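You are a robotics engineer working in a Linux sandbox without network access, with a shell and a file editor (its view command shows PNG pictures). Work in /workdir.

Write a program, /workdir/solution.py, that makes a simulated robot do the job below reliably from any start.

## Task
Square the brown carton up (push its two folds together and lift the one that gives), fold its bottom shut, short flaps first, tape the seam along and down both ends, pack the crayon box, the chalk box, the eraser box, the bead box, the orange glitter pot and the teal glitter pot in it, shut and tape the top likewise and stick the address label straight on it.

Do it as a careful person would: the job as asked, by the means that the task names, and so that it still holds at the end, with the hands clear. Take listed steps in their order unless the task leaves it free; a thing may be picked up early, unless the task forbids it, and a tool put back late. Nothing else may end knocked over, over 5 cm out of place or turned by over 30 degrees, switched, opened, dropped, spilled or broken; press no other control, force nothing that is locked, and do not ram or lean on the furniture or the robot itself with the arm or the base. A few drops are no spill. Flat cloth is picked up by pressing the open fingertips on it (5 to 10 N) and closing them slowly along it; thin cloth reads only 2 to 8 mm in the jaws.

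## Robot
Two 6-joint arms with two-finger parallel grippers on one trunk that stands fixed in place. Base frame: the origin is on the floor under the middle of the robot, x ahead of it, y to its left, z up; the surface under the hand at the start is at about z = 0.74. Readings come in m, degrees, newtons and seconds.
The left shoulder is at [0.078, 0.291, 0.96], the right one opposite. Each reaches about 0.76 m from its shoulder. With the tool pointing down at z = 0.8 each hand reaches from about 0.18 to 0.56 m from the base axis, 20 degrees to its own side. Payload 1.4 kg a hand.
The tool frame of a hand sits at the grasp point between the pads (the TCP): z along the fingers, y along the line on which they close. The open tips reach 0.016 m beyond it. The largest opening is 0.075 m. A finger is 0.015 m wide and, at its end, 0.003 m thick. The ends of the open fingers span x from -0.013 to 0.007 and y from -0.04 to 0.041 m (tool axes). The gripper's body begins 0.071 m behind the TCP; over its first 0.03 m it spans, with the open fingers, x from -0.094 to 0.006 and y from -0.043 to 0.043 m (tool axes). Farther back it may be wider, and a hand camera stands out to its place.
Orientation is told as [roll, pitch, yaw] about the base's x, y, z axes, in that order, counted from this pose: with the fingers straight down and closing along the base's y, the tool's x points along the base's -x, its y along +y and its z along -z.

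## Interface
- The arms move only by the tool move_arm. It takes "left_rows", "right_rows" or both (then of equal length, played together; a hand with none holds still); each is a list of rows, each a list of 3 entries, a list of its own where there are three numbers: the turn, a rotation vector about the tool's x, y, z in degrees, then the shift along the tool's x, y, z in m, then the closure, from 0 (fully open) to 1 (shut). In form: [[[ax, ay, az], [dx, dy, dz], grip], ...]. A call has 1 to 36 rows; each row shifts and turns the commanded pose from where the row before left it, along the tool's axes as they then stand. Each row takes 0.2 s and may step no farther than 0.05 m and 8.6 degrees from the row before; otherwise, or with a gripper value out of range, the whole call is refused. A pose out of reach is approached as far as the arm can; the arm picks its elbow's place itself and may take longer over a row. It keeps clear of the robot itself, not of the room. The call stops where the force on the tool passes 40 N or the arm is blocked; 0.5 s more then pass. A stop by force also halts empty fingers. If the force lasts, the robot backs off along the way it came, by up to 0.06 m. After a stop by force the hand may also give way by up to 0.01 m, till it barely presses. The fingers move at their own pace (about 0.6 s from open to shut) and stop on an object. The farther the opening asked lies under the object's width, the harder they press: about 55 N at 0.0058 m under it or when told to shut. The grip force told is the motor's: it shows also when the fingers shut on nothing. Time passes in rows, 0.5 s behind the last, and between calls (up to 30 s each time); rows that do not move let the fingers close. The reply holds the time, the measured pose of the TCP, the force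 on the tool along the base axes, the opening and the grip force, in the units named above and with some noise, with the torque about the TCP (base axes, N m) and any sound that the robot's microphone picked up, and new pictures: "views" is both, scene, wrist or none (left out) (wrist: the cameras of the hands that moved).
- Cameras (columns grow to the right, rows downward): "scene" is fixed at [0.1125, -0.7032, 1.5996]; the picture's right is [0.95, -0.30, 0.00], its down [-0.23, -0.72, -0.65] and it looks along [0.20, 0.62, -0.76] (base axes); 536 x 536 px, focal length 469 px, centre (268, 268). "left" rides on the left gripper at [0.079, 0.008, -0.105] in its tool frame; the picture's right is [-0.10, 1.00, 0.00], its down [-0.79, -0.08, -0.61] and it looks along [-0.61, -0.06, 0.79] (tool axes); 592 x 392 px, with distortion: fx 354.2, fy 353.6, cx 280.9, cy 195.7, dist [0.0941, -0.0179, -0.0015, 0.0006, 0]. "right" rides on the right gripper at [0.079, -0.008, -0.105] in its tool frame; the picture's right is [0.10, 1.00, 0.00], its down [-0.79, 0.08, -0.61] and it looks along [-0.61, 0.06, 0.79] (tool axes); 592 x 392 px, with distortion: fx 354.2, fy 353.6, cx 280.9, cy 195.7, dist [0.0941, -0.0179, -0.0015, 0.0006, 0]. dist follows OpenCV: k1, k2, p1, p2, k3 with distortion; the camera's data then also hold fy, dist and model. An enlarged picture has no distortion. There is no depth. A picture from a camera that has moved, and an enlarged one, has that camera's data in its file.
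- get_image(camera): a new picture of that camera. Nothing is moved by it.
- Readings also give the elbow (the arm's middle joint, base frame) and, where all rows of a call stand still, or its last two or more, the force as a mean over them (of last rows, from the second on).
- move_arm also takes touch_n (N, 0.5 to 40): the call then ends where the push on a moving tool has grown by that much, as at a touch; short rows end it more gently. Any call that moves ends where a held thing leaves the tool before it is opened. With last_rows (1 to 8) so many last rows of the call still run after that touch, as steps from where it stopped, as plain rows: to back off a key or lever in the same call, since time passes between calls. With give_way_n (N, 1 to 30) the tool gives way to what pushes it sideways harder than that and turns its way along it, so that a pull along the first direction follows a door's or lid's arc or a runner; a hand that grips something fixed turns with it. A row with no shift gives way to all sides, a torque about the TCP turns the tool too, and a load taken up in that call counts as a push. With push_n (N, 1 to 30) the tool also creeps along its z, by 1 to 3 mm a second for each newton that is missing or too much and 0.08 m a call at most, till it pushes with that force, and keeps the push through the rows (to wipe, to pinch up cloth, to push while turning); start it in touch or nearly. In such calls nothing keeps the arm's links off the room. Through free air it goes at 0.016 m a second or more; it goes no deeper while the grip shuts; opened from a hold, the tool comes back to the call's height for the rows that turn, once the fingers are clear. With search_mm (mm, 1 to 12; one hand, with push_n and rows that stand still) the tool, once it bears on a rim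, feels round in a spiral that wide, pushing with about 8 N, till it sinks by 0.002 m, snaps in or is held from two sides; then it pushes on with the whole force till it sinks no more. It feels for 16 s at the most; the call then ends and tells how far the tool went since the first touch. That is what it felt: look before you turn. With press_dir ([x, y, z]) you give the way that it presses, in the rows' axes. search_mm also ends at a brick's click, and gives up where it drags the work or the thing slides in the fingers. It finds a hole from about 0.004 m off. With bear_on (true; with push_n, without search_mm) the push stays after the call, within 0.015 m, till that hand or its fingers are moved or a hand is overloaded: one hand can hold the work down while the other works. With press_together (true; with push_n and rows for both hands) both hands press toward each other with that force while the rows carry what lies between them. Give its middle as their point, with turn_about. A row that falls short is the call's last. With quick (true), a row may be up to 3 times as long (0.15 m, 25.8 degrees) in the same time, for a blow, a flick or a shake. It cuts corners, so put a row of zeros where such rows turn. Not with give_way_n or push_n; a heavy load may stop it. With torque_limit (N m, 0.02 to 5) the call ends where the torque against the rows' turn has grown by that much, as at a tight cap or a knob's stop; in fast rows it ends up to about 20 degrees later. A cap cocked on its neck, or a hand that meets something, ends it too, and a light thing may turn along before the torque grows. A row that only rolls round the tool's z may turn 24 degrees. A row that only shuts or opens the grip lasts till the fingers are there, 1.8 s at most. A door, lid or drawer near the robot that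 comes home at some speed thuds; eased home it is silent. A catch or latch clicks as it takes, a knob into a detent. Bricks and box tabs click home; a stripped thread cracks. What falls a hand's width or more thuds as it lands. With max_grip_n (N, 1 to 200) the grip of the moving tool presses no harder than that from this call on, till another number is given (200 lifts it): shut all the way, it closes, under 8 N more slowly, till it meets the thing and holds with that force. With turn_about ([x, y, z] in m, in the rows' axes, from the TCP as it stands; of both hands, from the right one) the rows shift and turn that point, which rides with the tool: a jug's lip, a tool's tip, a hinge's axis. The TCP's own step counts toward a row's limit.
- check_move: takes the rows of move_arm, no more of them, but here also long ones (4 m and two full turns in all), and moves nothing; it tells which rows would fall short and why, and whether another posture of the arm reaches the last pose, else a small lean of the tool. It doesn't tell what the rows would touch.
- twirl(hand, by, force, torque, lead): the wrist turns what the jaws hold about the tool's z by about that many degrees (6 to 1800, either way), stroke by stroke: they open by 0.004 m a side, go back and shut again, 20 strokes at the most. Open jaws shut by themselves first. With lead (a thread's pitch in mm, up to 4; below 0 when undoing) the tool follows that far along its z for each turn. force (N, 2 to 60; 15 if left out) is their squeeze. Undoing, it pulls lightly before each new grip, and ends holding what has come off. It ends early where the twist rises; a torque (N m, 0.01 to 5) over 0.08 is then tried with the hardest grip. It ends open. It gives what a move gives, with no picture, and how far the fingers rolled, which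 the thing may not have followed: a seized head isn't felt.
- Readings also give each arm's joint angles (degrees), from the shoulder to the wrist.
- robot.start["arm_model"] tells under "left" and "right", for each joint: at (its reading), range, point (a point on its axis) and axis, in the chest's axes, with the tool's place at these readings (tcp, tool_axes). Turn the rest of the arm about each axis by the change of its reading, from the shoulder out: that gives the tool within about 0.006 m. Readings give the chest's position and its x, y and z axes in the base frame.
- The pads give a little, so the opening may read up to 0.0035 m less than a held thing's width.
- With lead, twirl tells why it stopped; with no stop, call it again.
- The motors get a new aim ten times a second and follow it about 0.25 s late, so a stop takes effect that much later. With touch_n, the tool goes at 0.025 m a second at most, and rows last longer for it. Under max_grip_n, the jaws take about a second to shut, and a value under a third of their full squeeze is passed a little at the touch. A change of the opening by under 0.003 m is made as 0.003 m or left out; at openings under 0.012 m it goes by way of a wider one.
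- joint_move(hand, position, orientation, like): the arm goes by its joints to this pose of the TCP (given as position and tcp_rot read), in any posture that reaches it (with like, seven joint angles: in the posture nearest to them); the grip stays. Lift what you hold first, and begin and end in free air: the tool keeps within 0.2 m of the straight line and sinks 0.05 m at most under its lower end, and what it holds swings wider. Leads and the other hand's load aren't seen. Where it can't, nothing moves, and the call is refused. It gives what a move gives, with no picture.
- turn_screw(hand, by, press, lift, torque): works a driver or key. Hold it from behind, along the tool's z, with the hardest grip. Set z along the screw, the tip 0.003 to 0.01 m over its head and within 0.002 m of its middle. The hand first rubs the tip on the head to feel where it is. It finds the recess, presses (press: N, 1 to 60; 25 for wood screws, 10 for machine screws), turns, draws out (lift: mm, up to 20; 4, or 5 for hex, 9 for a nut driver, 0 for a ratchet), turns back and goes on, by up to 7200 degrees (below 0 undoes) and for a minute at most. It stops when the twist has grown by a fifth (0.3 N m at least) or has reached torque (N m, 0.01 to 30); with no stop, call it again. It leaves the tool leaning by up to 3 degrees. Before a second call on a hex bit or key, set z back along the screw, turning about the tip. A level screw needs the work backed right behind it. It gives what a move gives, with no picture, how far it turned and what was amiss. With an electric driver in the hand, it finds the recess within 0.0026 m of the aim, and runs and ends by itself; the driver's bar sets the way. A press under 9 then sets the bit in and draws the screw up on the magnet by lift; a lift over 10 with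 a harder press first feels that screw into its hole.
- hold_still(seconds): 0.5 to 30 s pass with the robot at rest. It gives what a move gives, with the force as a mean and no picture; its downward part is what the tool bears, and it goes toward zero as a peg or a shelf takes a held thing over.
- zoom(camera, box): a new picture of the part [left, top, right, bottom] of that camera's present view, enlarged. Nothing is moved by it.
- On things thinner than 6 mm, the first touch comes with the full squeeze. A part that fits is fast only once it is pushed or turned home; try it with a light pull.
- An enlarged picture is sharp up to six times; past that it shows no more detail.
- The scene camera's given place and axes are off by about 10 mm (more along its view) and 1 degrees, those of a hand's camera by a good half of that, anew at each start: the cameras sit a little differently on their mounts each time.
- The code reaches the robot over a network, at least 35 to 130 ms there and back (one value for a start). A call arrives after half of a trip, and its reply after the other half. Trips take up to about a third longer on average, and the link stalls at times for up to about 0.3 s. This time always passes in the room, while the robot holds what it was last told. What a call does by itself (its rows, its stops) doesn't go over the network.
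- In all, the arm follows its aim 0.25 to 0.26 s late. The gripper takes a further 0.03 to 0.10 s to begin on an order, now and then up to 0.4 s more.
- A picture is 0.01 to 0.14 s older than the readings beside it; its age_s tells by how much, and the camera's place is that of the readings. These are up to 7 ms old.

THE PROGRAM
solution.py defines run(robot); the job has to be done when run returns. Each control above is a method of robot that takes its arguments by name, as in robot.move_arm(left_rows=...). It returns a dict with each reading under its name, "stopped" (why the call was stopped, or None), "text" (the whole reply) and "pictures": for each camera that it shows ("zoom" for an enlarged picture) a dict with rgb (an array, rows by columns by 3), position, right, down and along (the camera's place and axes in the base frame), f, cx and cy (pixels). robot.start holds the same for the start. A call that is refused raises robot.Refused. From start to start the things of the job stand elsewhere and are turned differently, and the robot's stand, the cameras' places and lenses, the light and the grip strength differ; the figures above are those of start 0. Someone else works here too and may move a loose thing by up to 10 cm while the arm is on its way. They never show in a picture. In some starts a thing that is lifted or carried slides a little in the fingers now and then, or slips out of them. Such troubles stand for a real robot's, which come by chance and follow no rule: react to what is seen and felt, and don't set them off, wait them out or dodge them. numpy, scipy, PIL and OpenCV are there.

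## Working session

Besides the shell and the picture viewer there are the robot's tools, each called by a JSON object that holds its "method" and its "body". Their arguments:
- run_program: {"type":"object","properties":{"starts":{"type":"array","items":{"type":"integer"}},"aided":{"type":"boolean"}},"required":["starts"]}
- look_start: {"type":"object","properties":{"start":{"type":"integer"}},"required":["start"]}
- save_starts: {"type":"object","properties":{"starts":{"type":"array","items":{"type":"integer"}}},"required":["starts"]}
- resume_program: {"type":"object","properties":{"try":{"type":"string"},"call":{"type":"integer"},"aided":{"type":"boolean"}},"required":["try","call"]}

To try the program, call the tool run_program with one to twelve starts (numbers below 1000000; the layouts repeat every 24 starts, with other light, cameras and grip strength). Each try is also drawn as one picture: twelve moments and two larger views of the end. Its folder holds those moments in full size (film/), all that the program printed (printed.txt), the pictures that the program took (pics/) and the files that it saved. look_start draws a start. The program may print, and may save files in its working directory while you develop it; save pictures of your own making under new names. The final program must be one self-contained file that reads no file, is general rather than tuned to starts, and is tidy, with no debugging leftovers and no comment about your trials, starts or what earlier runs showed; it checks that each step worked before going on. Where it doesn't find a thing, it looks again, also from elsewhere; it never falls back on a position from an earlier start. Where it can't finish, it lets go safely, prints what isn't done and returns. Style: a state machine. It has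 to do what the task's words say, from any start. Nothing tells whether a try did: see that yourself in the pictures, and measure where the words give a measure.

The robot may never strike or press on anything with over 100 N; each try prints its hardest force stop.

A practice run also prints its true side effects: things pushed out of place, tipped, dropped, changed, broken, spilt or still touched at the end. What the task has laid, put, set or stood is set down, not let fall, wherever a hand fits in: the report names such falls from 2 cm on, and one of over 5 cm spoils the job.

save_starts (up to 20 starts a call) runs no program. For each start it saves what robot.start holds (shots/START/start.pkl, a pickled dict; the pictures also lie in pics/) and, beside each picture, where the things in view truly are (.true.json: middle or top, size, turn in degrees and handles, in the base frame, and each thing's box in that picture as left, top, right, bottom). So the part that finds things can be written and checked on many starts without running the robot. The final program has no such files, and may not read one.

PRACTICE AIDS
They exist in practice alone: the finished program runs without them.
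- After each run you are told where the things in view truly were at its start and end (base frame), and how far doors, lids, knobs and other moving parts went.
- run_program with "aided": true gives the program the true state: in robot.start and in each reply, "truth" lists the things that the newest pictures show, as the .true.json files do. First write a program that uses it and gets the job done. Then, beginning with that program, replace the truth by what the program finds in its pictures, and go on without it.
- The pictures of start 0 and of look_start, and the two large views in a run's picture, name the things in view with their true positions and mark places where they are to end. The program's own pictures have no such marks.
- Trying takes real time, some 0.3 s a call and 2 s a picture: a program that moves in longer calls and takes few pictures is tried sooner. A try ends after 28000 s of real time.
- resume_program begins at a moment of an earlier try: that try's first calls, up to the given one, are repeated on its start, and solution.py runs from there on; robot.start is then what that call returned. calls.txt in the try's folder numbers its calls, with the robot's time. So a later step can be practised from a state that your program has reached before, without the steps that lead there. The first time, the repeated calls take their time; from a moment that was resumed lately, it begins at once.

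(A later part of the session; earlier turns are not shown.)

```bash
cd /workdir; python3 - <<'EOF'
exec(open('dev/ed.py').read())
sub('b_arm', '''        self.force = np.zeros(3)
        self.carry()
        self.width = reply[hand + "_gripper_width"]
        self.grip''', '''        self.force = np.zeros(3)
        self.carry()
        self.read(reply)
        self.astray = True
        self.grip''')
sub('b_arm', '''        self.q = self.aim = joint_angles(hand, self.sent)
''', '''        self.aim = joint_angles(hand, self.sent)
''')
sub('b_arm', '''        self.width = reply[self.hand + "_gripper_width"]
''', '''        self.width, self.joints = reply[self.hand + "_gripper_width"], list(reply[self.hand + "_joint angles"])
''')
sub('d_body', '''        if stopped:
            for hand in steps:
''', '''        if stopped:
            self.left.astray = self.right.astray = True
            for hand in steps:
''')
sub('d_body', '''    def travel(self, hand, pose, grip=None, pace=1.0):
        """Go to a pose through free air, round whatever is in the way."""
        arm = self.arms[hand]
''', '''    def regain(self, hand):
        """Rows are steps from the commanded pose, which is only roughly known after a stop. So name it outright."""
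        arm = self.arms[hand]
        self.leave(hand)
        turn = Rotation.from_matrix(arm.sent.R @ DOWN).as_euler("xyz", degrees=True)
        with suppress(self.robot.Refused):
            reply = self.robot.joint_move(hand=hand, position=arm.sent.p.tolist(), orientation=turn.tolist(), like=arm.joints)
            arm.astray = bool(self.read(reply)["stopped"])

    def travel(self, hand, pose, grip=None, pace=1.0):
        """Go to a pose through free air, round whatever is in the way."""
        arm = self.arms[hand]
        if arm.astray:
            self.regain(hand)
''')
sub('a_head', "from collections import Counter, namedtuple\n", "from collections import Counter, namedtuple\nfrom contextlib import suppress\n")
sub('g1_square', "Pose(vec(0, along, .048), axes", "Pose(vec(0, along, .04), axes")
s=open('dev/devlib.py').read()
s=s.replace("        if 'left_position' in robot.start: body.read(robot.start)\n","        for a in body.arms.values(): a.astray = getattr(a, 'astray', False)\n        if 'left_position' in robot.start: body.read(robot.start)\n")
open('dev/devlib.py','w').write(s)
s=open('dev/dry.py').read()
s=s.replace("Body.play=play;","Body.play=play; Body.regain=lambda s,h: None;")
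s=s.replace("    try:\n        while job.state and","    try:\n        while job.state and",1)
s=s.replace("            _log('==',job.state);","            if job.state in ('label','pack','square') and job.state not in seq: pickle.dump(job,open('/workdir/tmp/job%d_%s.pkl'%(n,job.state),'wb'))\n            _log('==',job.state);")
open('dev/dry.py','w').write(s)
EOF
grep -h "^  label" tmp/dry{0,1,2,3,4,5,6,7,8,9,10,11,12,13,14,15,16,17,18,19,20,21,22,23}.txt 2>/dev/null | uniq | sed 's/np.float64//g' | cut -c1-90; python3 - <<'EOF'
import pickle,numpy as np,sys
sys.path.insert(0,'/workdir/tmp')
L=pickle.load(open('/workdir/tmp/layouts.pkl','rb'))
for n in sorted(L):
    p,R=L[n][0]['feeder']; print(n,np.round(p[:2],2),round(np.degrees(np.arctan2(R[1,0],R[0,0]))),end=' | ')
EOF
pgrep -f dry.py; tail -n 22 tmp/dry_all.txt | grep -v "'fold', 'both'\|'fold', 'left', 'stand'\|^label\|TROUBLE label\|slide"
```

```text
  label ((60.54080602009492), (-30, 1), (40, 20), (180, 40, 0))
  label ((59.198634846907495), (-40, 1), (40, 30), (180, 40, 0))
  label ((295.1884167717659), (60, 1), (20, 30), (0, 20, 20))
  label ((22.401509381125823), (-40, 1), (30, 10), (180, 40, 0))
  label ((61.814368656257244), (-60, 1), (40, 38), (180, 40, 0))
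  label ((30.98940999384476), (-50, 1), (40, 10), (180, 40, 0))
  label ((104.03297363959032), (50, 1), (40, 30), (0, 20, 20))
  label ((59.18966726763537), (-40, 1), (40, 30), (180, 40, 0))
  label ((44.20712375759746), (20, -1), (40, 0), (0, 30, 0))
  label ((113.10051742013752), (-60, 1), (0, 10), (180, 40, 0))
  label ((59.17706466851483), (-40, 1), (40, 30), (180, 40, 0))
  label ((19.0), (-40, 1), (30, 10), (180, 40, 0))
  label ((54.0), (60, 1), (20, 20), (0, 20, 20))
  label ((46.954063123966804), (-30, 1), (40, 10), (180, 40, 10))
  label ((13.989352838098807), (-50, 1), (20, 0), (180, 40, 0))
  label ((54.0), (60, 1), (20, 20), (0, 20, 20))
  label ((56.160529200499376), (20, -1), (10, 38), (0, 30, 0))
  label ((22.040530671589295), (-40, 1), (30, 10), (180, 40, 0))
  label ((50.6699938191572), (40, -1), (40, 20), (0, 20, 0))
  label ((54.46663524555041), (60, 1), (20, 20), (0, 20, 20))
  label ((19.0), (-40, 1), (30, 10), (180, 40, 0))
  label ((13.5), (20, -1), (30, 0), (0, 30, 0))
  label ((70.55515856800284), (50, 1), (10, 30), (0, 20, 20))
0 [ 0.41 -0.49] -13 | 1 [ 0.48 -0.48] 4 | 2 [ 0.28 -0.35] 9 | 3 [ 0.55 -0.38] 25 | 4 [ 0.37 -0.47] 19 | 5 [ 0.47 -0.36] 16 | 6 [ 0.38 -0.38] 0 | 7 [ 0.46 -0.42] 20 | 8 [ 0.52 -0.42] -10 | 9 [ 0.34 -0.39] -18 | 10 [ 0.41 -0.51] 12 | 11 [ 0.61 -0.52] 29 | 12 [ 0.42 -0.32] 0 | 13 [ 0.4  -0.46] 25 | 14 [ 0.58 -0.41] 1 | 15 [ 0.47 -0.45] -20 | 16 [ 0.31 -0.52] 8 | 17 [ 0.52 -0.38] 25 | 18 [ 0.45 -0.36] -32 | 19 [ 0.44 -0.43] -14 | 20 [ 0.55 -0.35] 16 | 21 [ 0.44 -0.42] -4 | 22 [ 0.48 -0.51] -23 | 23 [ 0.44 -0.36] 9 | 17143
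      HIT ('true_up', 'both', 'arms') -5
      HIT ('label', 'right', 'feeder') -6
L9 sim 901s cpu 87s {'make_room': 2, 'place_flat': 1, 'pack': 7, 'return_gun': 2}  TODO []
L10 sim 903s cpu 90s {'make_room': 4, 'place_flat': 2, 'pack': 6, 'return_gun': 1}  TODO []
      HIT ('label', 'right', 'feeder') -8
L15 sim 889s cpu 88s {'make_room': 2, 'place_flat': 2, 'pack': 7, 'return_gun': 1}  TODO []
      HIT ('pack', 'left', 'teal glitter pot') 3
L20 sim 879s cpu 83s {'make_room': 2, 'place_flat': 1, 'pack': 6, 'return_gun': 2}  TODO []
```

```bash
cd /workdir; python3 - <<'EOF'
exec(open('dev/ed.py').read())
sub('h_job', '''"" if isinstance(trouble, Trouble) else traceback.format_exc())''', '''where(trouble))''', 0)
s=open('dev/devlib.py').read()
s=s.replace("RESUME = None\n","""def where(e):
    return '@' + '>'.join('%s:%d' % (f.name, f.lineno) for f in traceback.extract_tb(e.__traceback__)[1:]) if isinstance(e, Trouble) else traceback.format_exc()
RESUME = None
""")
open('dev/devlib.py','w').write(s)
s=open('dev/dry.py').read()
s=s.replace("lib.traceback=traceback;","lib.where=lambda e: '@'+' > '.join(f.line[:60] for f in traceback.extract_tb(e.__traceback__)[1:-1]) if isinstance(e,Trouble) else traceback.format_exc();")
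s=s.replace("l[:170]","l[:400]")
open('dev/dry.py','w').write(s)
EOF
cat src/*.py > tmp/lib.py; cd dev; (OMP_NUM_THREADS=1 python3 dry.py 13 > ../tmp/d13.txt 2>&1 &); OMP_NUM_THREADS=1 python3 dry.py 17 | uniq; sleep 15; uniq ../tmp/d13.txt
```

```text
pack: the left arm cannot reach
label: the right arm cannot reach
label: giving up
L17 sim 1051s cpu 117s {'make_room': 1, 'place_flat': 1, 'pack': 7, 'return_gun': 2}  TODO ['stick the label on']
      TROUBLE pack the left arm cannot reach @if not self.take(name, to_pack): > if not pick(body, name, eyes.places[name], grip): > def g(*a,**k): pre(*a,**k); return f(*a,**k) > body.move(left=pose.shifted(.08 * Z), speed=.1)
      TROUBLE label the right arm cannot reach @labelling.stick() > body.move(right=body.right.aimed.shifted(.045 * away + .012 
        slide 3 of 3 (0,80,0,0,-80,0) (127,127,127)
      HIT ('fold', 'both', 'arms') -24
      HIT ('tape', 'both', 'arms') -4
      HIT ('pack', 'left', 'teal glitter pot') 2
      HIT ('pack', 'left', 'joints') -1
      HIT ('label', 'right', 'feeder') -5
```

```bash
cd /workdir; uniq tmp/d13.txt | cut -c1-200; grep "grip\|aside" tmp/dry17.txt | sed 's/np.float64//g' | cut -c1-130; grep -h "grip" tmp/dry*.txt | awk '{print $NF}' | sort -n | uniq -c | tr '\n' ' '; grep -h "stand room\|  stand (" tmp/dry*.txt | grep -v room | sort | uniq -c
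```

```text
label: the right arm cannot reach
label: giving up
L13 sim 1029s cpu 136s {'make_room': 3, 'place_flat': 2, 'pack': 6, 'return_gun': 1}  TODO ['stick the label on']
      !! slow shift_gun 18
        slide 7 of 7 (-150,0,12,150,0,12) (45,65,85,105,125,144,154)
      TROUBLE label the right arm cannot reach @labelling.stick() > body.move(right=body.right.aimed.shifted(.045 * away + .012 
      HIT ('fold', 'both', 'arms') -14
      HIT ('fold', 'left', 'stand') -13
      HIT ('label', 'right', 'feeder') -10
  grip crayon box True Grip(turn=0, along=(0.026), height=(0.0106), tilt=42, skew=18, lean=12) 11
  grip crayon box True Grip(turn=0, along=(0.026), height=(0.0106), tilt=42, skew=18, lean=12) 11
  grip chalk box True Grip(turn=180, along=(0.022000000000000002), height=(0.009000000000000001), tilt=38, skew=0, lean=0) 41
  grip chalk box True Grip(turn=180, along=(0.022000000000000002), height=(0.009000000000000001), tilt=38, skew=0, lean=0) 41
  grip eraser box True Grip(turn=0, along=(0.015000000000000003), height=(0.014599999999999998), tilt=50, skew=18, lean=12) 7
  grip eraser box True Grip(turn=0, along=(0.015000000000000003), height=(0.014599999999999998), tilt=50, skew=18, lean=12) 7
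  grip bead box True Grip(turn=0, along=(0.009999999999999998), height=(0.012), tilt=38, skew=0, lean=0) 37
  grip bead box True Grip(turn=0, along=(0.009999999999999998), height=(0.012), tilt=38, skew=0, lean=0) 37
  grip orange glitter pot True Grip(turn=160, along=0, height=0.028, tilt=28, skew=0, lean=0) -85
  grip orange glitter pot False Grip(turn=160, along=0, height=0.024, tilt=56, skew=0, lean=0) -1
TROUBLE pack the left arm cannot reach @if not self.take(name, to_pack): > if not pick(body, name, eyes.places[name], grip): > def
  aside [0.51 0.4  0.74] -177 (38,45,22)
  grip orange glitter pot True Grip(turn=90, along=0, height=0.028, tilt=4, skew=0, lean=0) 18
  grip orange glitter pot True Grip(turn=90, along=0, height=0.028, tilt=4, skew=0, lean=0) 18
  grip teal glitter pot True Grip(turn=40, along=0, height=0.028, tilt=16, skew=0, lean=0) 13
  grip teal glitter pot True Grip(turn=40, along=0, height=0.028, tilt=16, skew=0, lean=0) 13
      1 -85       1 -41       1 -32       2 -29       1 -27       1 -15       1 -13       1 -7       1 -6       1 -1       1 0       1 speed=.1)       1 5       1 6       2 7       6 8       2 9       9 10      30 11      13 12      25 13      18 14       7 15      16 16       4 17      12 18       9 19       3 20      18 21      17 22       8 23       8 24      17 25       7 26       9 27      12 28      10 29       3 30       9 31       8 32       3 33       6 34       4 35       2 36       7 37      12 39       4 41       2 42       2 43       2 44       4 47       1   stand (15, 15, 1, -45, -0.02) 13
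      1   stand (15, 15, 1, -45, -0.02) 14
     20   stand (15, 15, 1, -45, -0.02) 18
      2   stand (15, 15, 1, -45, -0.02) 19
      1   stand (25, 15, -1, 45, -0.02) 13
      1   stand (25, 15, -1, 45, -0.02) 14
      1   stand (25, 15, -1, 45, -0.02) 16
      1   stand (25, 15, -1, 45, -0.02) 21
      1   stand (25, 15, -1, 45, -0.02) 23
      3   stand (25, 15, -1, 45, 0.02) 14
      1   stand (35, 15, -1, 30, -0.02) 12
      1   stand (35, 15, -1, 45, -0.02) 14
      1   stand (35, 15, -1, 45, -0.02) 23
      1   stand (35, 15, -1, 45, 0.02) 8
      1   stand (35, 15, -1, 60, -0.02) 12
      1   stand (35, 15, -1, 60, -0.02) 18
      6   stand (45, 15, -1, 45, -0.02) 12
      1   stand (45, 15, -1, 45, -0.02) 13
      1   stand (45, 15, -1, 45, -0.02) 16
      1   stand (45, 15, -1, 45, -0.02) 18
      1   stand (45, 15, -1, 45, 0.02) 14
```

```bash
cd /workdir; python3 - <<'EOF'
exec(open('dev/ed.py').read())
sub('d_body', '''                paths[hand] += [(self.arms[hand].angles(start.toward(goal, part)), grip,
                                 before + part * (force - before)) for part in np.arange(1, rows + 1) / rows]
            now = goals
        for hand, path in paths.items():
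            if room_in_joints([row[0] for row in path]).min() < min(-3, room_in_joints(self.arms[hand].aim) - 1):
                raise Trouble(f"the {hand} arm cannot reach")
        self.play(paths, **options)
''', '''                paths[hand] += [(start.toward(goal, part), grip, before + part * (force - before))
                                for part in np.arange(1, rows + 1) / rows]
            now = goals
        self.play({hand: list(self.arms[hand].in_joints(path)) for hand, path in paths.items()}, **options)
''')
sub('b_arm', '''    def room(self, *poses):
        return float(room_in_joints(self.angles(stack(poses))).min())
''', '''    def room(self, *poses):
        return float(room_in_joints(self.angles(stack(poses))).min())

    def in_joints(self, rows):
        """Rows of (pose, grip, force) with motor angles for the poses. The arm stops short of poses just beyond its reach."""
        q, reached, least = self.aim, self.aimed, min(-3, room_in_joints(self.aim) - 1)
        for pose, grip, force in rows:
            if self.room(pose) > least:
                q, reached = self.angles(pose), pose
            elif norm(pose.p - reached.p) > .03:
                raise Trouble(f"the {self.hand} arm cannot reach")
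            yield q, grip, force
''')
sub('g5_pack', "    body.move(left=pose.shifted(.08 * Z), speed=.1)\n    return abs", "    body.move(left=pose.shifted(.06 * Z), speed=.1)\n    return abs")
sub('g6_label', '''[[self.choose(pinch, *bend).pose(LAYING[0], .012), self.pose(LAYING[-1])]
                                          for bend in at_lid], others + [feeder_under(label)], width=.01,
                                touched=[carton.hull])''', '''[[self.choose(pinch, *bend).pose(LAYING[0], .012), self.pose(LAYING[-1]), self.off(.03)]
                                          for bend in at_lid], others + [feeder_under(label)], width=.01,
                                touched=[carton.hull])''')
sub('g6_label', '''    def take(self):
''', '''    def off(self, distance):
        """The hand when it has slid so far off the laid label."""
        pose = self.pose(LAYING[-1])
        return pose.shifted(distance * (unit(-pose.R[:, 2] * vec(1, 1, 0) - self.place.R[:, 0]) + .27 * Z))

    def take(self):
''')
sub('g6_label', '''        away = unit(-body.right.aimed.R[:, 2] * vec(1, 1, 0) - place.R[:, 0])
        body.move(right=body.right.aimed.shifted(.045 * away + .012 * Z), speed=.04)
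''', '''        body.move(right=self.off(.045), speed=.04)
''')
sub('g6_label', '''        body, place = self.body, self.place
        body.move(right=[self.pose(slope) for slope in LAYING[3:]]''', '''        body = self.body
        body.move(right=[self.pose(slope) for slope in LAYING[3:]]''')
EOF
cat src/*.py > tmp/lib.py; cat > dev/t60.py <<'EOF'
from dry import *
import glob
for n in map(int,sys.argv[1:]):
    job=pickle.load(open('/workdir/tmp/job13_label.pkl','rb')); b=job.body
    pl=LAY[n][0]; F=Pose(*pl['feeder']); job.eyes.note('feeder',F)
    x,y,yaw=work_spot_of(n); C=standing(x,y,yaw,upper=SHUT,lower=SHUT); b.things={'carton':C,'feeder':b.things['feeder']}
    del LINES[:]; A=Labelling(b,F.shifted(.075*Z),C)
    r=b.right
    print(n,LINES[-1].replace('np.float64',''),'pick',ints([r.room(p) for p in A.way]),'lay',ints([r.room(p) for p in (A.pose(48,.05),A.pose(48,.012),A.pose(10),A.off(.03),A.off(.045))]))
EOF
cd dev; OMP_NUM_THREADS=1 python3 t60.py 13 17 2 6 9 4 11 0; cd ..; sed -i 's/drive(job, (), 1)/drive(job, (), 2)/' dev/y1.py; dev/b.sh dev/y1.py
```

```text
13   label ((53.30617392333534), (-70, 1), (40, 30), (180, 30, 10)) pick (13,15,12,25) lay (23,23,20,16,15)
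17   label ((25.5), (-70, 1), (30, 10), (180, 30, 10)) pick (20,24,20,23) lay (20,20,18,14,13)
2   label ((296.64920901971664), (60, 1), (20, 30), (0, 20, 20)) pick (17,23,19,-1) lay (14,14,18,13,10)
6   label ((77.57793286668947), (50, 1), (30, 20), (0, 20, 20)) pick (27,25,26,11) lay (11,11,14,11,9)
9   label ((115.36653620027475), (-60, 1), (0, 10), (180, 30, 10)) pick (17,11,15,4) lay (17,17,15,13,12)
4   label ((64.08038743639447), (-60, 1), (40, 38), (180, 30, 10)) pick (12,15,13,24) lay (17,17,15,13,12)
11   label ((12.0), (-40, 1), (20, 0), (180, 40, 0)) pick (15,20,21,40) lay (16,16,16,16,17)
0   label ((53.67325751615482), (-50, 1), (40, 0), (180, 40, 0)) pick (9,14,10,19) lay (14,14,13,12,11)
```

```bash
cd /workdir; python3 - <<'EOF'
exec(open('dev/ed.py').read())
sub('g6_label', "vec(-.025, 0, .11)", "vec(-.005, 0, .11)")
EOF
dev/b.sh dev/y1.py
```

```text
(no output)
```

{"method": "run_program", "body": {"starts": [0,2,12,17], "aided": true}}

```text
start 0: the program ran to its end; ended at 646 s after 328 calls; force stops 0; side effects: none; picture: runs/123_start0/film.png
truly, at the start (base frame, m): crayon box middle [0.272, 0.198, 0.75], turned -115.0 degrees; brown carton inside top [0.337, -0.084, 0.818], turned 14.0 degrees; chalk box middle [0.277, 0.436, 0.752], turned -82.0 degrees; eraser box middle [0.384, 0.414, 0.754], turned -60.0 degrees; bead box middle [0.553, 0.399, 0.755], turned 106.0 degrees; orange glitter pot middle [0.448, 0.275, 0.761], turned -117.0 degrees; teal glitter pot middle [0.443, 0.186, 0.761], turned -160.0 degrees; address label middle [0.406, -0.489, 0.815], turned -103.0 degrees; brown carton left wall middle [0.298, -0.053, 0.748], turned to 2.0 degrees (shut 90.0, open 0.0); brown carton left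 top flap middle [0.279, 0.024, 0.748], turned to 0.0 degrees (shut 90.0, open 0.0); brown carton left bottom flap middle [0.318, -0.13, 0.748], turned to 0.0 degrees (shut 90.0, open 0.0); brown carton front top flap middle [0.307, 0.036, 0.742], turned to 0.0 degrees (shut 90.0, open 0.0); brown carton front bottom flap middle [0.348, -0.127, 0.742], turned to 0.0 degrees (shut 90.0, open 0.0); brown carton back wall middle [0.473, -0.009, 0.751], turned to 178.0 degrees (shut 90.0, open 0.0); brown carton back top flap middle [0.452, 0.073, 0.751], turned to 0.0 degrees (shut 90.0, open 0.0); red tape gun middle [0.344, -0.275, 0.769], turned 9.0 degrees
truly, at the end (base frame, m): brown carton middle [0.424, -0.129, 0.861], turned -38.0 degrees; crayon box middle [0.35, 0.299, 0.75], turned -30.0 degrees; chalk box middle [0.277, 0.436, 0.752], turned -82.0 degrees; eraser box middle [0.384, 0.414, 0.754], turned -60.0 degrees; bead box middle [0.553, 0.399, 0.755], turned 106.0 degrees; orange glitter pot middle [0.448, 0.275, 0.761], turned -117.0 degrees; teal glitter pot middle [0.472, 0.337, 0.761], turned -125.0 degrees; address label middle [0.406, -0.489, 0.815], turned -103.0 degrees; brown carton left wall middle [0.394, -0.007, 0.861], turned to 84.4 degrees (shut 90.0, open 0.0); brown carton left bottom flap middle [0.415, -0.027, 0.928], turned to 49.7 degrees (shut 90.0, open 0.0); brown carton back wall middle [0.531, -0.018, 0.861], turned to 95.6 degrees (shut 90.0, open 0.0); brown carton back bottom flap middle [0.534, -0.014, 0.945], turned to -8.4 degrees (shut 90.0, open 0.0); brown carton left top flap middle [0.394, -0.007, 0.782], turned to -0.8 degrees (shut 90.0, open 0.0); brown carton back top flap middle [0.53, -0.018, 0.778], turned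 to 0.6 degrees (shut 90.0, open 0.0); brown carton front bottom flap middle [0.423, -0.131, 0.945], turned to -3.0 degrees (shut 90.0, open 0.0); brown carton right bottom flap middle [0.538, -0.118, 0.925], turned to 56.1 degrees (shut 90.0, open 0.0)
truly, parts that move: brown carton left wall turns from 90 (shut) to 0 (open) degrees: 2 at the start, 2 to 132.1 on the way, 84.4 at the end; brown carton left top flap turns from 90 (shut) to 0 (open) degrees: 0 at the start, -0.8 to 0.4 on the way, -0.8 at the end; brown carton left bottom flap turns from 90 (shut) to 0 (open) degrees: 0 at the start, -0.1 to 86.4 on the way, 49.7 at the end; brown carton front top flap turns from 90 (shut) to 0 (open) degrees: 0 at the start, -0.1 to 0.9 on the way, 0.9 at the end; brown carton front bottom flap turns from 90 (shut) to 0 (open) degrees: 0 at the start, -5.1 to 0 on the way, -3 at the end; brown carton back wall turns from 90 (shut) to 0 (open) degrees: 178 at the start, 47.9 to 178 on the way, 95.6 at the end; brown carton back top flap turns from 90 (shut) to 0 (open) degrees: 0 at the start, -1 to 1.4 on the way, 0.6 at the end; brown carton back bottom flap turns from 90 (shut) to 0 (open) degrees: 0 at the start, -34.3 to 0.5 on the way, -8.4 at the end
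fold: the left flap is not between the jaws
loop ('centre', 10)
state centre todo 10

start 2: the program ran to its end; ended at 566 s after 221 calls; force stops 0; side effects: none; picture: runs/123_start2/film.png
truly, at the start (base frame, m): brown carton middle [0.333, 0.212, 0.742], turned -61.0 degrees; crayon box middle [0.295, 0.417, 0.75], turned -59.0 degrees; brown carton inside top [0.299, 0.193, 0.818], turned -61.0 degrees; chalk box middle [0.506, 0.414, 0.752], turned 155.0 degrees; eraser box middle [0.546, 0.533, 0.754], turned 162.0 degrees; bead box middle [0.392, 0.407, 0.755], turned -84.0 degrees; orange glitter pot middle [0.451, 0.524, 0.761], turned 104.0 degrees; teal glitter pot middle [0.529, 0.222, 0.761], turned -93.0 degrees; address label middle [0.281, -0.347, 0.815], turned -81.0 degrees; brown carton back bottom flap middle [0.332, 0.04, 0.751], turned to 0.0 degrees (shut 90.0, open 0.0); brown carton left top flap middle [0.389, 0.277, 0.748], turned to 0.0 degrees (shut 90.0, open 0.0); brown carton left wall middle [0.319, 0.238, 0.748], turned to 2.0 degrees (shut 90.0, open 0.0); brown carton front top flap middle [0.407, 0.252, 0.742], turned to 0.0 degrees (shut 90.0, open 0.0); brown carton back wall middle [0.405, 0.08, 0.751], turned to 178.0 degrees (shut 90.0, open 0.0); brown carton front bottom flap middle [0.26, 0.172, 0.742], turned to 0.0 degrees (shut 90.0, open 0.0); brown carton left bottom flap middle [0.249, 0.2, 0.748], turned to 0.0 degrees (shut 90.0, open 0.0)
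truly, at the end (base frame, m): brown carton middle [0.423, -0.026, 0.742], turned -33.0 degrees; crayon box middle [0.314, 0.48, 0.75], turned 5.0 degrees; brown carton inside top [0.402, -0.059, 0.818], turned -33.0 degrees; chalk box middle [0.506, 0.414, 0.752], turned 155.0 degrees; eraser box middle [0.546, 0.533, 0.754], turned 162.0 degrees; bead box middle [0.394, 0.407, 0.755], turned -82.0 degrees; orange glitter pot middle [0.451, 0.524, 0.761], turned 104.0 degrees; teal glitter pot middle [0.529, 0.222, 0.761], turned -93.0 degrees; address label middle [0.281, -0.347, 0.815], turned -81.0 degrees; red tape gun middle [0.293, -0.515, 0.769], turned 21.0 degrees; label feeder middle [0.306, -0.343, 0.777], turned -81.0 degrees
truly, parts that move: brown carton back bottom flap turns from 90 (shut) to 0 (open) degrees: 0 at the start, -37.1 to 0 on the way, -16 at the end; brown carton left top flap turns from 90 (shut) to 0 (open) degrees: 0 at the start, -1.1 to 0.8 on the way, -1.1 at the end; brown carton left wall turns from 90 (shut) to 0 (open) degrees: 2 at the start, 2 to 132.4 on the way, 32.4 at the end; brown carton front top flap turns from 90 (shut) to 0 (open) degrees: 0 at the start, 0 to 1.1 on the way, 1.1 at the end; brown carton back wall turns from 90 (shut) to 0 (open) degrees: 178 at the start, 47.6 to 178 on the way, 147.6 at the end; brown carton front bottom flap turns from 90 (shut) to 0 (open) degrees: 0 at the start, 0 to 1.1 on the way, 1.1 at the end; brown carton left bottom flap turns from 90 (shut) to 0 (open) degrees: 0 at the start, -1.1 to 0 on the way, -1.1 at the end; brown carton back top flap turns from 90 (shut) to 0 (open) degrees: 0 at the start, -2.4 to 0 on the way, -0.9 at the end
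true_up: the carton is not as expected
true_up: the carton is not as expected
true_up: the carton is not as expected
state true_up todo 11

start 12: the program ran to its end; ended at 946 s after 476 calls; force stops 0; side effects: none; picture: runs/123_start12/film.png
truly, at the start (base frame, m): brown carton middle [0.397, 0.204, 0.742], turned -90.0 degrees; crayon box middle [0.587, 0.189, 0.75], turned 38.0 degrees; brown carton inside top [0.357, 0.204, 0.818], turned -90.0 degrees; chalk box middle [0.353, 0.5, 0.752], turned 122.0 degrees; eraser box middle [0.683, 0.383, 0.754], turned 34.0 degrees; bead box middle [0.46, 0.548, 0.755], turned -141.0 degrees; orange glitter pot middle [0.454, 0.361, 0.761], turned 73.0 degrees; teal glitter pot middle [0.462, 0.461, 0.761], turned 142.0 degrees; address label middle [0.425, -0.325, 0.815], turned -90.0 degrees; brown carton back bottom flap middle [0.314, 0.054, 0.751], turned to 0.0 degrees (shut 90.0, open 0.0); brown carton back wall middle [0.398, 0.054, 0.751], turned to 178.0 degrees (shut 90.0, open 0.0); brown carton front bottom flap middle [0.313, 0.204, 0.742], turned to 0.0 degrees (shut 90.0, open 0.0); brown carton back top flap middle [0.482, 0.055, 0.751], turned to 0.0 degrees (shut 90.0, open 0.0); brown carton left bottom flap middle [0.317, 0.234, 0.748], turned to 0.0 degrees (shut 90.0, open 0.0); brown carton left wall middle [0.397, 0.234, 0.748], turned to 2.0 degrees (shut 90.0, open 0.0); red tape gun middle [0.464, -0.186, 0.769], turned 2.0 degrees
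truly, at the end (base frame, m): brown carton middle [0.436, -0.113, 0.861], turned -33.0 degrees; crayon box middle [0.597, 0.482, 0.75], turned 49.0 degrees; brown carton inside top [0.478, -0.048, 0.901], turned -33.0 degrees; chalk box middle [0.353, 0.5, 0.752], turned 122.0 degrees; eraser box middle [0.683, 0.383, 0.754], turned 34.0 degrees; bead box middle [0.46, 0.548, 0.755], turned -141.0 degrees; orange glitter pot middle [0.429, 0.397, 0.761], turned 118.0 degrees; teal glitter pot middle [0.462, 0.461, 0.761], turned 142.0 degrees; address label middle [0.425, -0.325, 0.815], turned -90.0 degrees; brown carton back wall middle [0.522, 0.015, 0.861], turned to 91.0 degrees (shut 90.0, open 0.0); brown carton back bottom flap middle [0.501, -0.017, 0.907], turned to 90.0 degrees (shut 90.0, open 0.0); brown carton front bottom flap middle [0.457, -0.08, 0.907], turned to 90.0 degrees (shut 90.0, open 0.0); brown carton left bottom flap middle [0.421, -0.012, 0.903], turned to 89.7 degrees (shut 90.0, open 0.0); brown carton left wall middle [0.389, 0.009, 0.861], turned to 89.0 degrees (shut 90.0, open 0.0); brown carton front top flap middle [0.436, -0.112, 0.778], turned to 0.5 degrees (shut 90.0, open 0.0); brown carton back top flap middle [0.521, 0.015, 0.778], turned to 0.8 degrees (shut 90.0, open 0.0)
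truly, parts that move: brown carton back bottom flap turns from 90 (shut) to 0 (open) degrees: 0 at the start, -29.1 to 90.3 on the way, 90 at the end; brown carton back wall turns from 90 (shut) to 0 (open) degrees: 178 at the start, 51.4 to 178 on the way, 91 at the end; brown carton front bottom flap turns from 90 (shut) to 0 (open) degrees: 0 at the start, -2.8 to 90.3 on the way, 90 at the end; brown carton back top flap turns from 90 (shut) to 0 (open) degrees: 0 at the start, -1.2 to 1.1 on the way, 0.8 at the end; brown carton left bottom flap turns from 90 (shut) to 0 (open) degrees: 0 at the start, 0 to 108.5 on the way, 89.7 at the end; brown carton left wall turns from 90 (shut) to 0 (open) degrees: 2 at the start, 2 to 128.6 on the way, 89 at the end; brown carton left top flap turns from 90 (shut) to 0 (open) degrees: 0 at the start, -1.4 to 0 on the way, -1.1 at the end; brown carton front top flap turns from 90 (shut) to 0 (open) degrees: 0 at the start, 0 to 1.7 on the way, 0.5 at the end
tape: the carton has given way to the gun
tape: the carton has given way to the gun
loop ('centre', 10)
state centre todo 10

start 17: the program ran to its end; ended at 714 s after 351 calls; force stops 0; side effects: none; picture: runs/123_start17/film.png
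truly, at the start (base frame, m): brown carton middle [0.477, 0.149, 0.742], turned -80.0 degrees; crayon box middle [0.633, 0.484, 0.75], turned -71.0 degrees; brown carton inside top [0.438, 0.142, 0.818], turned -80.0 degrees; chalk box middle [0.479, 0.43, 0.752], turned 157.0 degrees; eraser box middle [0.731, 0.28, 0.754], turned -61.0 degrees; bead box middle [0.498, 0.554, 0.755], turned 47.0 degrees; orange glitter pot middle [0.759, 0.502, 0.761], turned -142.0 degrees; teal glitter pot middle [0.58, 0.362, 0.761], turned -72.0 degrees; address label middle [0.518, -0.378, 0.815], turned -65.0 degrees; brown carton back bottom flap middle [0.422, -0.014, 0.751], turned to 0.0 degrees (shut 90.0, open 0.0); brown carton right bottom flap middle [0.431, -0.043, 0.744], turned to -0.0 degrees (shut 90.0, open 0.0); brown carton front bottom flap middle [0.395, 0.134, 0.742], turned to 0.0 degrees (shut 90.0, open 0.0); brown carton left bottom flap middle [0.393, 0.164, 0.748], turned to 0.0 degrees (shut 90.0, open 0.0); brown carton back wall middle [0.504, 0.001, 0.751], turned to 178.0 degrees (shut 90.0, open 0.0); brown carton left wall middle [0.472, 0.178, 0.748], turned to 2.0 degrees (shut 90.0, open 0.0); brown carton back top flap middle [0.587, 0.016, 0.751], turned to 0.0 degrees (shut 90.0, open 0.0)
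truly, at the end (base frame, m): brown carton middle [0.443, -0.13, 0.861], turned -30.0 degrees; crayon box middle [0.633, 0.484, 0.75], turned -71.0 degrees; brown carton inside top [0.482, -0.063, 0.901], turned -30.0 degrees; chalk box middle [0.479, 0.43, 0.752], turned 157.0 degrees; eraser box middle [0.731, 0.28, 0.754], turned -61.0 degrees; bead box middle [0.498, 0.554, 0.755], turned 47.0 degrees; orange glitter pot middle [0.759, 0.502, 0.761], turned -142.0 degrees; teal glitter pot middle [0.58, 0.362, 0.761], turned -72.0 degrees; address label middle [0.518, -0.378, 0.815], turned -65.0 degrees; red tape gun middle [0.386, -0.546, 0.769], turned 34.0 degrees
truly, parts that move: brown carton back bottom flap turns from 90 (shut) to 0 (open) degrees: 0 at the start, -15.1 to 90.3 on the way, 52.9 at the end; brown carton right bottom flap turns from 90 (shut) to 0 (open) degrees: -0 at the start, -1.7 to 121.9 on the way, 88.5 at the end; brown carton front bottom flap turns from 90 (shut) to 0 (open) degrees: 0 at the start, -5.9 to 90.3 on the way, 46.5 at the end; brown carton left bottom flap turns from 90 (shut) to 0 (open) degrees: 0 at the start, -0.3 to 114.7 on the way, 88.2 at the end; brown carton back wall turns from 90 (shut) to 0 (open) degrees: 178 at the start, 49.7 to 178 on the way, 91.8 at the end; brown carton left wall turns from 90 (shut) to 0 (open) degrees: 2 at the start, 2 to 130.3 on the way, 88.2 at the end; brown carton back top flap turns from 90 (shut) to 0 (open) degrees: 0 at the start, -0.4 to 2.4 on the way, 0.2 at the end; brown carton left top flap turns from 90 (shut) to 0 (open) degrees: 0 at the start, 0 to 0 on the way, -0 at the end
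crease: the carton is not as expected
tape: the carton has given way to the gun
fold: out of reach
state review todo 10
```

```bash
cd /workdir; cat > dev/s.sh <<'EOF'
#!/bin/bash
# dev/s.sh RUNNUMBER : states and troubles of all starts of a run
cd /workdir/runs; for d in $1_*; do echo "--- $d: $(grep '^== ' $d/log.txt | awk '{printf "%s%s ", $2, $3}' | sed 's/find_carton#0 calibrate#12 //')"; grep -h "TROUBLE\|^end\|Error\|tape seen" $d/log.txt | sed 's/(the readings are from//' | cut -c1-200; grep -h '!!' $d/log.txt | grep -v "heard: rip\|heard: snap" | cut -c1-130; done
EOF
chmod +x dev/s.sh; dev/s.sh 123
```

```text
--- 123_start0: find_carton#0 calibrate#14 survey#84 shift_gun#89 make_room#107 make_room#132 make_room#155 place_flat#156 place_flat#179 square#180 stand_up#193 true_up#203 crease#225 centre#241 fold#241 review#275 centre#284 centre#298 centre#314 centre#328 
TROUBLE fold the left flap is not between the jaws @fold:2838>left_flap:1603
end #328 t646 wall 706 ['fold the bottom shut and tape it', 'pack the crayon box', 'pack the chalk box', 'pack the eraser box', 'pack the bead box', 'pack the orange glitter pot', 'pack the teal glitt
--- 123_start12: find_carton#0 calibrate#14 survey#84 shift_gun#89 make_room#110 make_room#133 make_room#156 place_flat#157 place_flat#173 square#174 stand_up#187 true_up#198 crease#209 centre#224 fold#224 tape#272 review#328 centre#337 centre#358 fold#358 tape#383 review#435 check_tape#444 centre#463 centre#476 
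TROUBLE tape the carton has given way to the gun @tape:2865>finish:1769>roll:1740
TROUBLE tape the carton has given way to the gun @tape:2863>begin:1764>roll:1740
  tape seen [0.05 0.   1.  ]
end #476 t946 wall 1161 ['fold the bottom shut and tape it', 'pack the crayon box', 'pack the chalk box', 'pack the eraser box', 'pack the bead box', 'pack the orange glitter pot', 'pack the teal glit
--- 123_start17: find_carton#0 calibrate#14 survey#84 shift_gun#89 make_room#111 place_flat#111 square#112 stand_up#125 true_up#136 crease#148 crease#164 centre#178 fold#178 tape#229 review#277 centre#286 centre#303 centre#321 fold#321 review#351 
TROUBLE crease the carton is not as expected @crease:2817>see_carton:2657
TROUBLE tape the carton has given way to the gun @tape:2863>begin:1764>roll:1740
TROUBLE fold out of reach @fold:2839>right_flap:1625>hold_shut:1541>approach:907>travel:886>follow:903>play:636
end #351 t714 wall 878 ['fold the bottom shut and tape it', 'pack the crayon box', 'pack the chalk box', 'pack the eraser box', 'pack the bead box', 'pack the orange glitter pot', 'pack the teal glitt
  #342 t696 move_arm !!  left hand out of reach, approached as far as the arm can: row 15 (row 15: the arm would meet the other ar
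--- 123_start2: find_carton#0 calibrate#14 survey#84 shift_gun#89 make_room#110 make_room#133 place_flat#134 square#135 stand_up#148 true_up#158 true_up#179 true_up#200 true_up#221 
TROUBLE true_up the carton is not as expected @true_up:2811>see_carton:2657
TROUBLE true_up the carton is not as expected @true_up:2811>see_carton:2657
TROUBLE true_up the carton is not as expected @true_up:2811>see_carton:2657
end #221 t566 wall 665 ['square the carton up', 'fold the bottom shut and tape it', 'pack the crayon box', 'pack the chalk box', 'pack the eraser box', 'pack the bead box', 'pack the orange glitter po
```

```bash
cd /workdir; for s in 0 2 12 17; do grep -A3 "^  stand (" runs/123_start$s/log.txt | grep -v "^==" | head -3 | sed 's/ | r.*//' | cut -c1-120; grep -B1 "^  stand (" runs/123_start$s/log.txt | head -1 | cut -c1-100; grep -A1 "== true_up" runs/123_start$s/log.txt | sed -n 2p | cut -c1-100; done; dev/m.sh 123_start2 4 0.6 stand_up0 0159_true 0170_tr 017*trouble 2>/dev/null; ls runs/123_start2 | grep "^s01[4-7]"
```

```text
  stand (45, 15, -1, 30, -0.02) 17
#199 t338 pinched l (361,-50,914) e(5,-5,7) r(1,-1,-1) f(0,0,-1) w3 F2 L(-6,-14,10)
#200 t344 stood l (499,-1,969) e(1,-1,34) r(-3,-2,0) f(4,-5,-9) w3 F14 L(10,9,-10)
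   #195 carton (417,-15,816) -80 th69 (2,-15,-2,6) o0.95 c1.69 s1.00 |  Kw:110 Lw:70 in (370,0,818) 
   #204 carton (425,-43,861) -38 th62 (1,2,-3,-9) o0.96 c1.54 s1.00 |  Kb:-15 Kw:119 Lw:61 Rw:61 in 
  stand (45, 15, -1, 45, 0.02) 14
#154 t245 pinched l (342,56,920) e(4,-6,12) r(0,-2,-2) f(3,-1,-3) w3 F1 L(-10,-9,10)
#155 t250 stood l (557,-30,964) e(-9,-7,27) r(-2,0,-1) f(5,-2,-4) w3 F11 L(10,9,-10)
   #150 carton (374,145,814) -64 th71 (-1,3,10,-4) o0.98 c1.97 s1.00 |  Kw:110 Lw:70 in (333,151,818
   #159 carton (499,26,861) -33 th32 (5,-11,-7,5) o0.83 c1.42 s0.94 |  Kb:-17 Kw:142 Rw:38 in (446,6
  stand (45, 15, -1, 45, 0.02) 11
#194 t322 pinched l (353,49,919) e(4,-4,13) r(0,-3,-2) f(-3,2,1) w3 F2 L(-10,-11,10)
#195 t328 stood l (570,-31,973) e(2,-6,35) r(-3,-3,-1) f(3,-2,-4) w3 F10 L(10,9,-10)
   #189 carton (418,113,813) -91 th69 (-1,1,9,-3) o0.98 c1.97 s1.00 |  Kw:114 Lw:66 in (383,145,818)
   #199 carton (470,-63,861) -39 th60 (1,2,1,-12) o0.91 c1.64 s0.98 |  Kb:-13 Kw:120 Rw:60 in (450,-
  stand (25, 15, -1, 45, -0.02) 17
#132 t217 pinched l (430,35,909) e(4,-3,10) r(0,-2,-1) f(5,-3,-3) w3 F4 L(-10,-13,10)
#133 t223 stood l (547,-3,948) e(-3,4,10) r(1,0,0) f(4,-3,-2) w3 F9 L(10,9,-10)
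   #127 carton (495,71,814) -80 th70 (-3,3,16,19) o0.98 c1.86 s1.00 |  Kw:113 Lw:67 in (451,95,818) 
   #138 carton (490,-68,861) -33 th70 (-1,3,4,-6) o0.94 c1.60 s1.00 |  in (469,-46,901) -33.0
s0150_stand_up0.jpg
s0159_true_up0.jpg
s0163_true_up0.jpg
s0163_true_up1.jpg
s0167_true_up0.jpg
s0167_true_up1.jpg
s0167_true_up2.jpg
s0168_true_up0.jpg
s0172_true_up0.jpg
s0172_true_up1.jpg
s0176_true_up0.jpg
s0176_true_up1.jpg
s0176_true_up2.jpg
s0177_trouble.jpg
```

View /workdir/tmp/m.png

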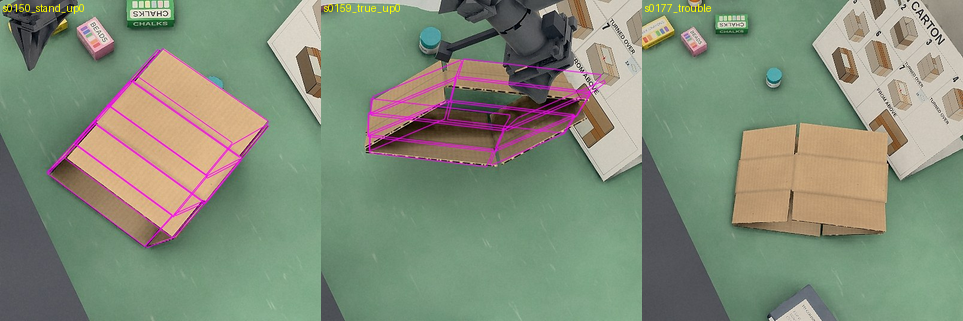

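```bash
cd /workdir; python3 - <<'EOF'
s=open('src/g1_square.py').read()
s=s[:s.index('class StandingUp:')]+'''class StandingUp:
    """A hand pinches the open flap that lies on top, lifts the carton by it and stands it on its other end.

    The hand has to come from above. So its lower finger first tips the carton up until the flap is in line with
    the jaws (parts -1 to 0 of the way); only then do they shut."""

    DEPTH = .048
    PARTS = (.1, .2, .3, .4, .5, .6, .7, .8, .9, 1)

    def __init__(self, body, hand, side, lying, upright):
        self.body, self.hand, self.arm = body, hand, body.arms[hand]
        self.start, self.end = lying.hinge(side), upright.hinge(side)
        self.turn = wrap(heading(self.end.R[:, 1]) - heading(self.start.R[:, 1]))
        self.corners = self.start.local(corners_of(lying.hull))
        self.pivot = vec(self.corners[:, 0].max(), 0, self.corners[:, 2].min())
        options = [(slope, lean, flip, skew, along) for slope in (15, 25, 35, 45) for lean in (-15, 0, 15) for flip in (1, -1)
                   for skew in range(-60, 61, 15) for along in (-.02, .02)]
        rooms = np.minimum(
            body.easiest(hand, [[self.before(option), self.pose(-1, option)] for option in options], lying.flaps_up(side), width=WIDEST),
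            body.easiest(hand, [[self.pose(part, option) for part in (0, .35, .6, .9, 1)] for option in options],
                         body.surroundings, width=.02))
        best = np.argmin(crowding(rooms[:, None], 12) + [1.5 * slope - .6 * lean + .3 * abs(skew) for slope, lean, _, skew, _ in options])
        self.option, self.room = options[best], rooms[best]

    def opening(self, part, option):
        return 0 if part > 0 else min(self.DEPTH * np.tan(np.radians(8 - part * (option[0] - 8))) + .02, WIDEST)

    def pose(self, part, option):
        slope, lean, flip, skew, along = option
        tipped = slope - 8
        pitch = np.interp(part, [-1, 0, .7, 1], [0, tipped, 85, 90])
        R = rot(Z, self.turn * np.interp(part, [.25, .9], [0, 1])) @ self.start.R @ rot(Y, -pitch)
        p = self.start @ (self.pivot - rot(Y, -min(pitch, tipped)) @ self.pivot)
        p += np.interp(part, [.1, .9], [0, 1]) * (self.end.p - p)
        p[2] = TABLE - (self.corners @ R[2]).min() + np.interp(part, [0, .1, .7, .9, 1], [0, .025, .033, .017, 0])
        bend = np.interp(part, [0, .1, 1], [0, 8, lean])
        edge = Pose(p, R @ rot(Y, -bend)) @ Pose(FLAP * Z, rot(Y, -np.interp(part, [-1, 0, .1], [slope, 8, 0])))
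        above = max(self.opening(part, option) / 2 - SKIN, 0)
        return edge @ tip_at(vec(-above, along, -self.DEPTH), axes(sin(skew) * Y - cos(skew) * Z, y=flip * X))

    def before(self, option):
        return self.pose(-1, option).shifted(.055 * self.start.R[:, 2] + (.0005 * option[0] - .02) * Z)

    def move(self, way, **more):
        self.body.move(**{self.hand: way}, **more)

    def stand(self):
        log("  stand", self.option, round(self.room))
        way = [(self.pose(part, self.option), closure(self.opening(part, self.option))) for part in (-1, -.75, -.5, -.25, 0)]
        self.body.approach(self.hand, self.before(self.option), way[0][1], 0)
        self.move([way[0][0].shifted(-.003 * Z), *way, 1, 1, 1], speed=.06); dbg("pinched")
        if not .001 < self.arm.width < .008:
            raise Trouble("the flap is not between the jaws")
        self.move([self.pose(part, self.option) for part in self.PARTS], speed=.1, spin=30); dbg("stood")
        self.body.settle(self.hand, tries=1)
        self.move([closure(.04)] * 3)
        self.move(self.arm.aimed.shifted(.06 * Z), speed=.08)
'''
open('src/g1_square.py','w').write(s)
EOF
cat src/*.py > tmp/lib.py; cat > dev/t61.py <<'EOF'
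from off import *
b=fake_body(); b.things={}
W=standing(.47,-.05,-38)
for x,y,yaw in ((.43,0,-80),(.425,.12,-90),(.38,.146,-64),(.495,.07,-80),(.46,.04,-97)):
    S=Squaring.__new__(Squaring); S.flat=level(x,y,TABLE,yaw); L=S.lying(68)
    A=StandingUp(b,'left',LEFT,L,W._replace(corner=68)); o=A.option; H=L.hinge(LEFT)
    low=lambda P,w: ints(1000*H.local(P@vec(0,o[2]*w/2,.016))[::2])
    print((x,y,yaw),o,round(A.room),'lower tip: before',low(A.before(o),A.opening(-1,o)),'on',low(A.pose(-1,o),A.opening(-1,o)),'upper',low(A.pose(-1,o),-A.opening(-1,o)),[ints(1000*(A.pose(p,o)@TIP)) for p in (-1,0,.1,.5,1)])
A=StandingUp(b,'right',FAR,postures(W)[1],postures(W)[2]); print(A.option,A.room)
EOF
cd dev; python3 t61.py; cd ..; W=150 dev/r.sh 123_start0 225 284 | grep -v "^  att"
```

```text
(0.43, 0, -80) (35, 15, -1, 45, -0.02) 15 lower tip: before (33,90) on (30,35) upper (-14,4) ['(368,-41,877)', '(451,-26,961)', '(452,-26,998)', '(493,-11,1006)', '(525,6,934)']
(0.425, 0.12, -90) (45, 15, -1, 45, 0.02) 11 lower tip: before (34,96) on (37,41) upper (-11,-7) ['(360,51,873)', '(481,51,976)', '(482,51,1007)', '(521,10,1002)', '(557,-18,934)']
(0.38, 0.146, -64) (45, 15, -1, 45, 0.02) 12 lower tip: before (34,96) on (37,41) upper (-11,-7) ['(352,55,873)', '(461,108,976)', '(462,109,1007)', '(511,43,1002)', '(557,-18,934)']
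(0.495, 0.07, -80) (25, 15, -1, 45, -0.02) 16 lower tip: before (30,85) on (23,30) upper (-16,12) ['(431,29,881)', '(480,38,939)', '(481,38,985)', '(507,20,1009)', '(525,6,934)']
(0.46, 0.04, -97) (25, 15, -1, 45, 0.02) 11 lower tip: before (30,85) on (23,30) upper (-16,12) ['(382,-20,881)', '(431,-26,939)', '(432,-26,985)', '(496,-31,1009)', '(557,-18,934)']
(15, 15, 1, -45, -0.02) 19.92775975252809
#225 t420 trued l (446,37,972) e(3,-4,7) r(-2,0,0) f(1,-1,-1) w3 F4 L(-10,9,-10) | r (483,-96,980) e(4,2,-4) r(0,0,0) f(-4,-1,5) w45 F3 L(-10,-9,10)
== crease #225 t420 wall 454
   #226 carton (441,-48,861) -36 th89 (-4,30,-4,-1) o0.95 c1.64 s0.85 |  Rb:22
  stance F (0.005, 15, -15) (20,17,20,18,22,20,18)
#237 t445 creased l (445,43,968) e(2,2,3) r(-1,0,1) f(1,-1,0) w3 F3 L(-10,9,-10) | r (443,-10,977) e(0,2,-5) r(0,1,0) f(1,-1,4) w0 F1 L(-10,-9,-10)
   #241 carton (437,-48,861) -34 th88 (-2,63,-2,-4) o0.98 c1.69 s1.00 | 
== centre #241 t459 wall 515
== fold #241 t459 wall 515
  stance F (0.0, 15, -15) (18,18,18,18,17,17,17,16)
  stance N (0.005, 9, -5) (32,24,24,22,22,15,16,15)
  hold left L (-0.09, 64, -1) (33,34,34,30,32,17,17)
  hold left R (0.08, -56, 1) (43,26,34,35,25,38,42)
#251 t479 near l (241,562,934) e(-1,0,0) r(0,0,0) f(-1,0,0) w45 F4 L(10,-9,10) | r (371,2,916) e(-14,9,9) r(2,4,1) f(3,0,-9) w0 F7 L(-10,9,-10)
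#266 t505 toe l (428,48,913) e(4,-6,11) r(-2,-2,-1) f(4,-4,-9) w36 F8 L(10,15,-10) | r (411,1,911) e(-3,0,5) r(0,1,0) f(2,0,-8) w0 F11 L(10,-9,4)
#267 t506 foot l (408,68,956) e(1,0,3) r(0,-1,0) f(-8,6,5) w36 F3 L(-10,-9,10) | r (408,7,909) e(-1,3,6) r(1,1,0) f(1,1,-8) w0 F10 L(-10,9,-10)
#268 t510 trouble l (387,50,930) e(-5,4,-15) r(2,3,-1) f(-7,3,6) w0 F4 L(10,9,-10) | r (408,8,909) e(-1,3,6) r(1,1,0) f(1,1,-8) w0 F10 L(-10,9,-10)
   #269 trouble  Kb:-8 Lb:86 Rb:85
TROUBLE fold the left flap is not between the jaws @fold:2838>left_flap:1603
== review #275 t526 wall 585
   #284 carton (468,-68,861) -34 th85 (51,59,-3,-5) o0.94 c1.56 s2.77 |  Kb:-8 Lb:50
== centre #284 t548 wall 609
  slide 3 of 3 (-60,80,0,-60,-80,0) (105,108,111)
```

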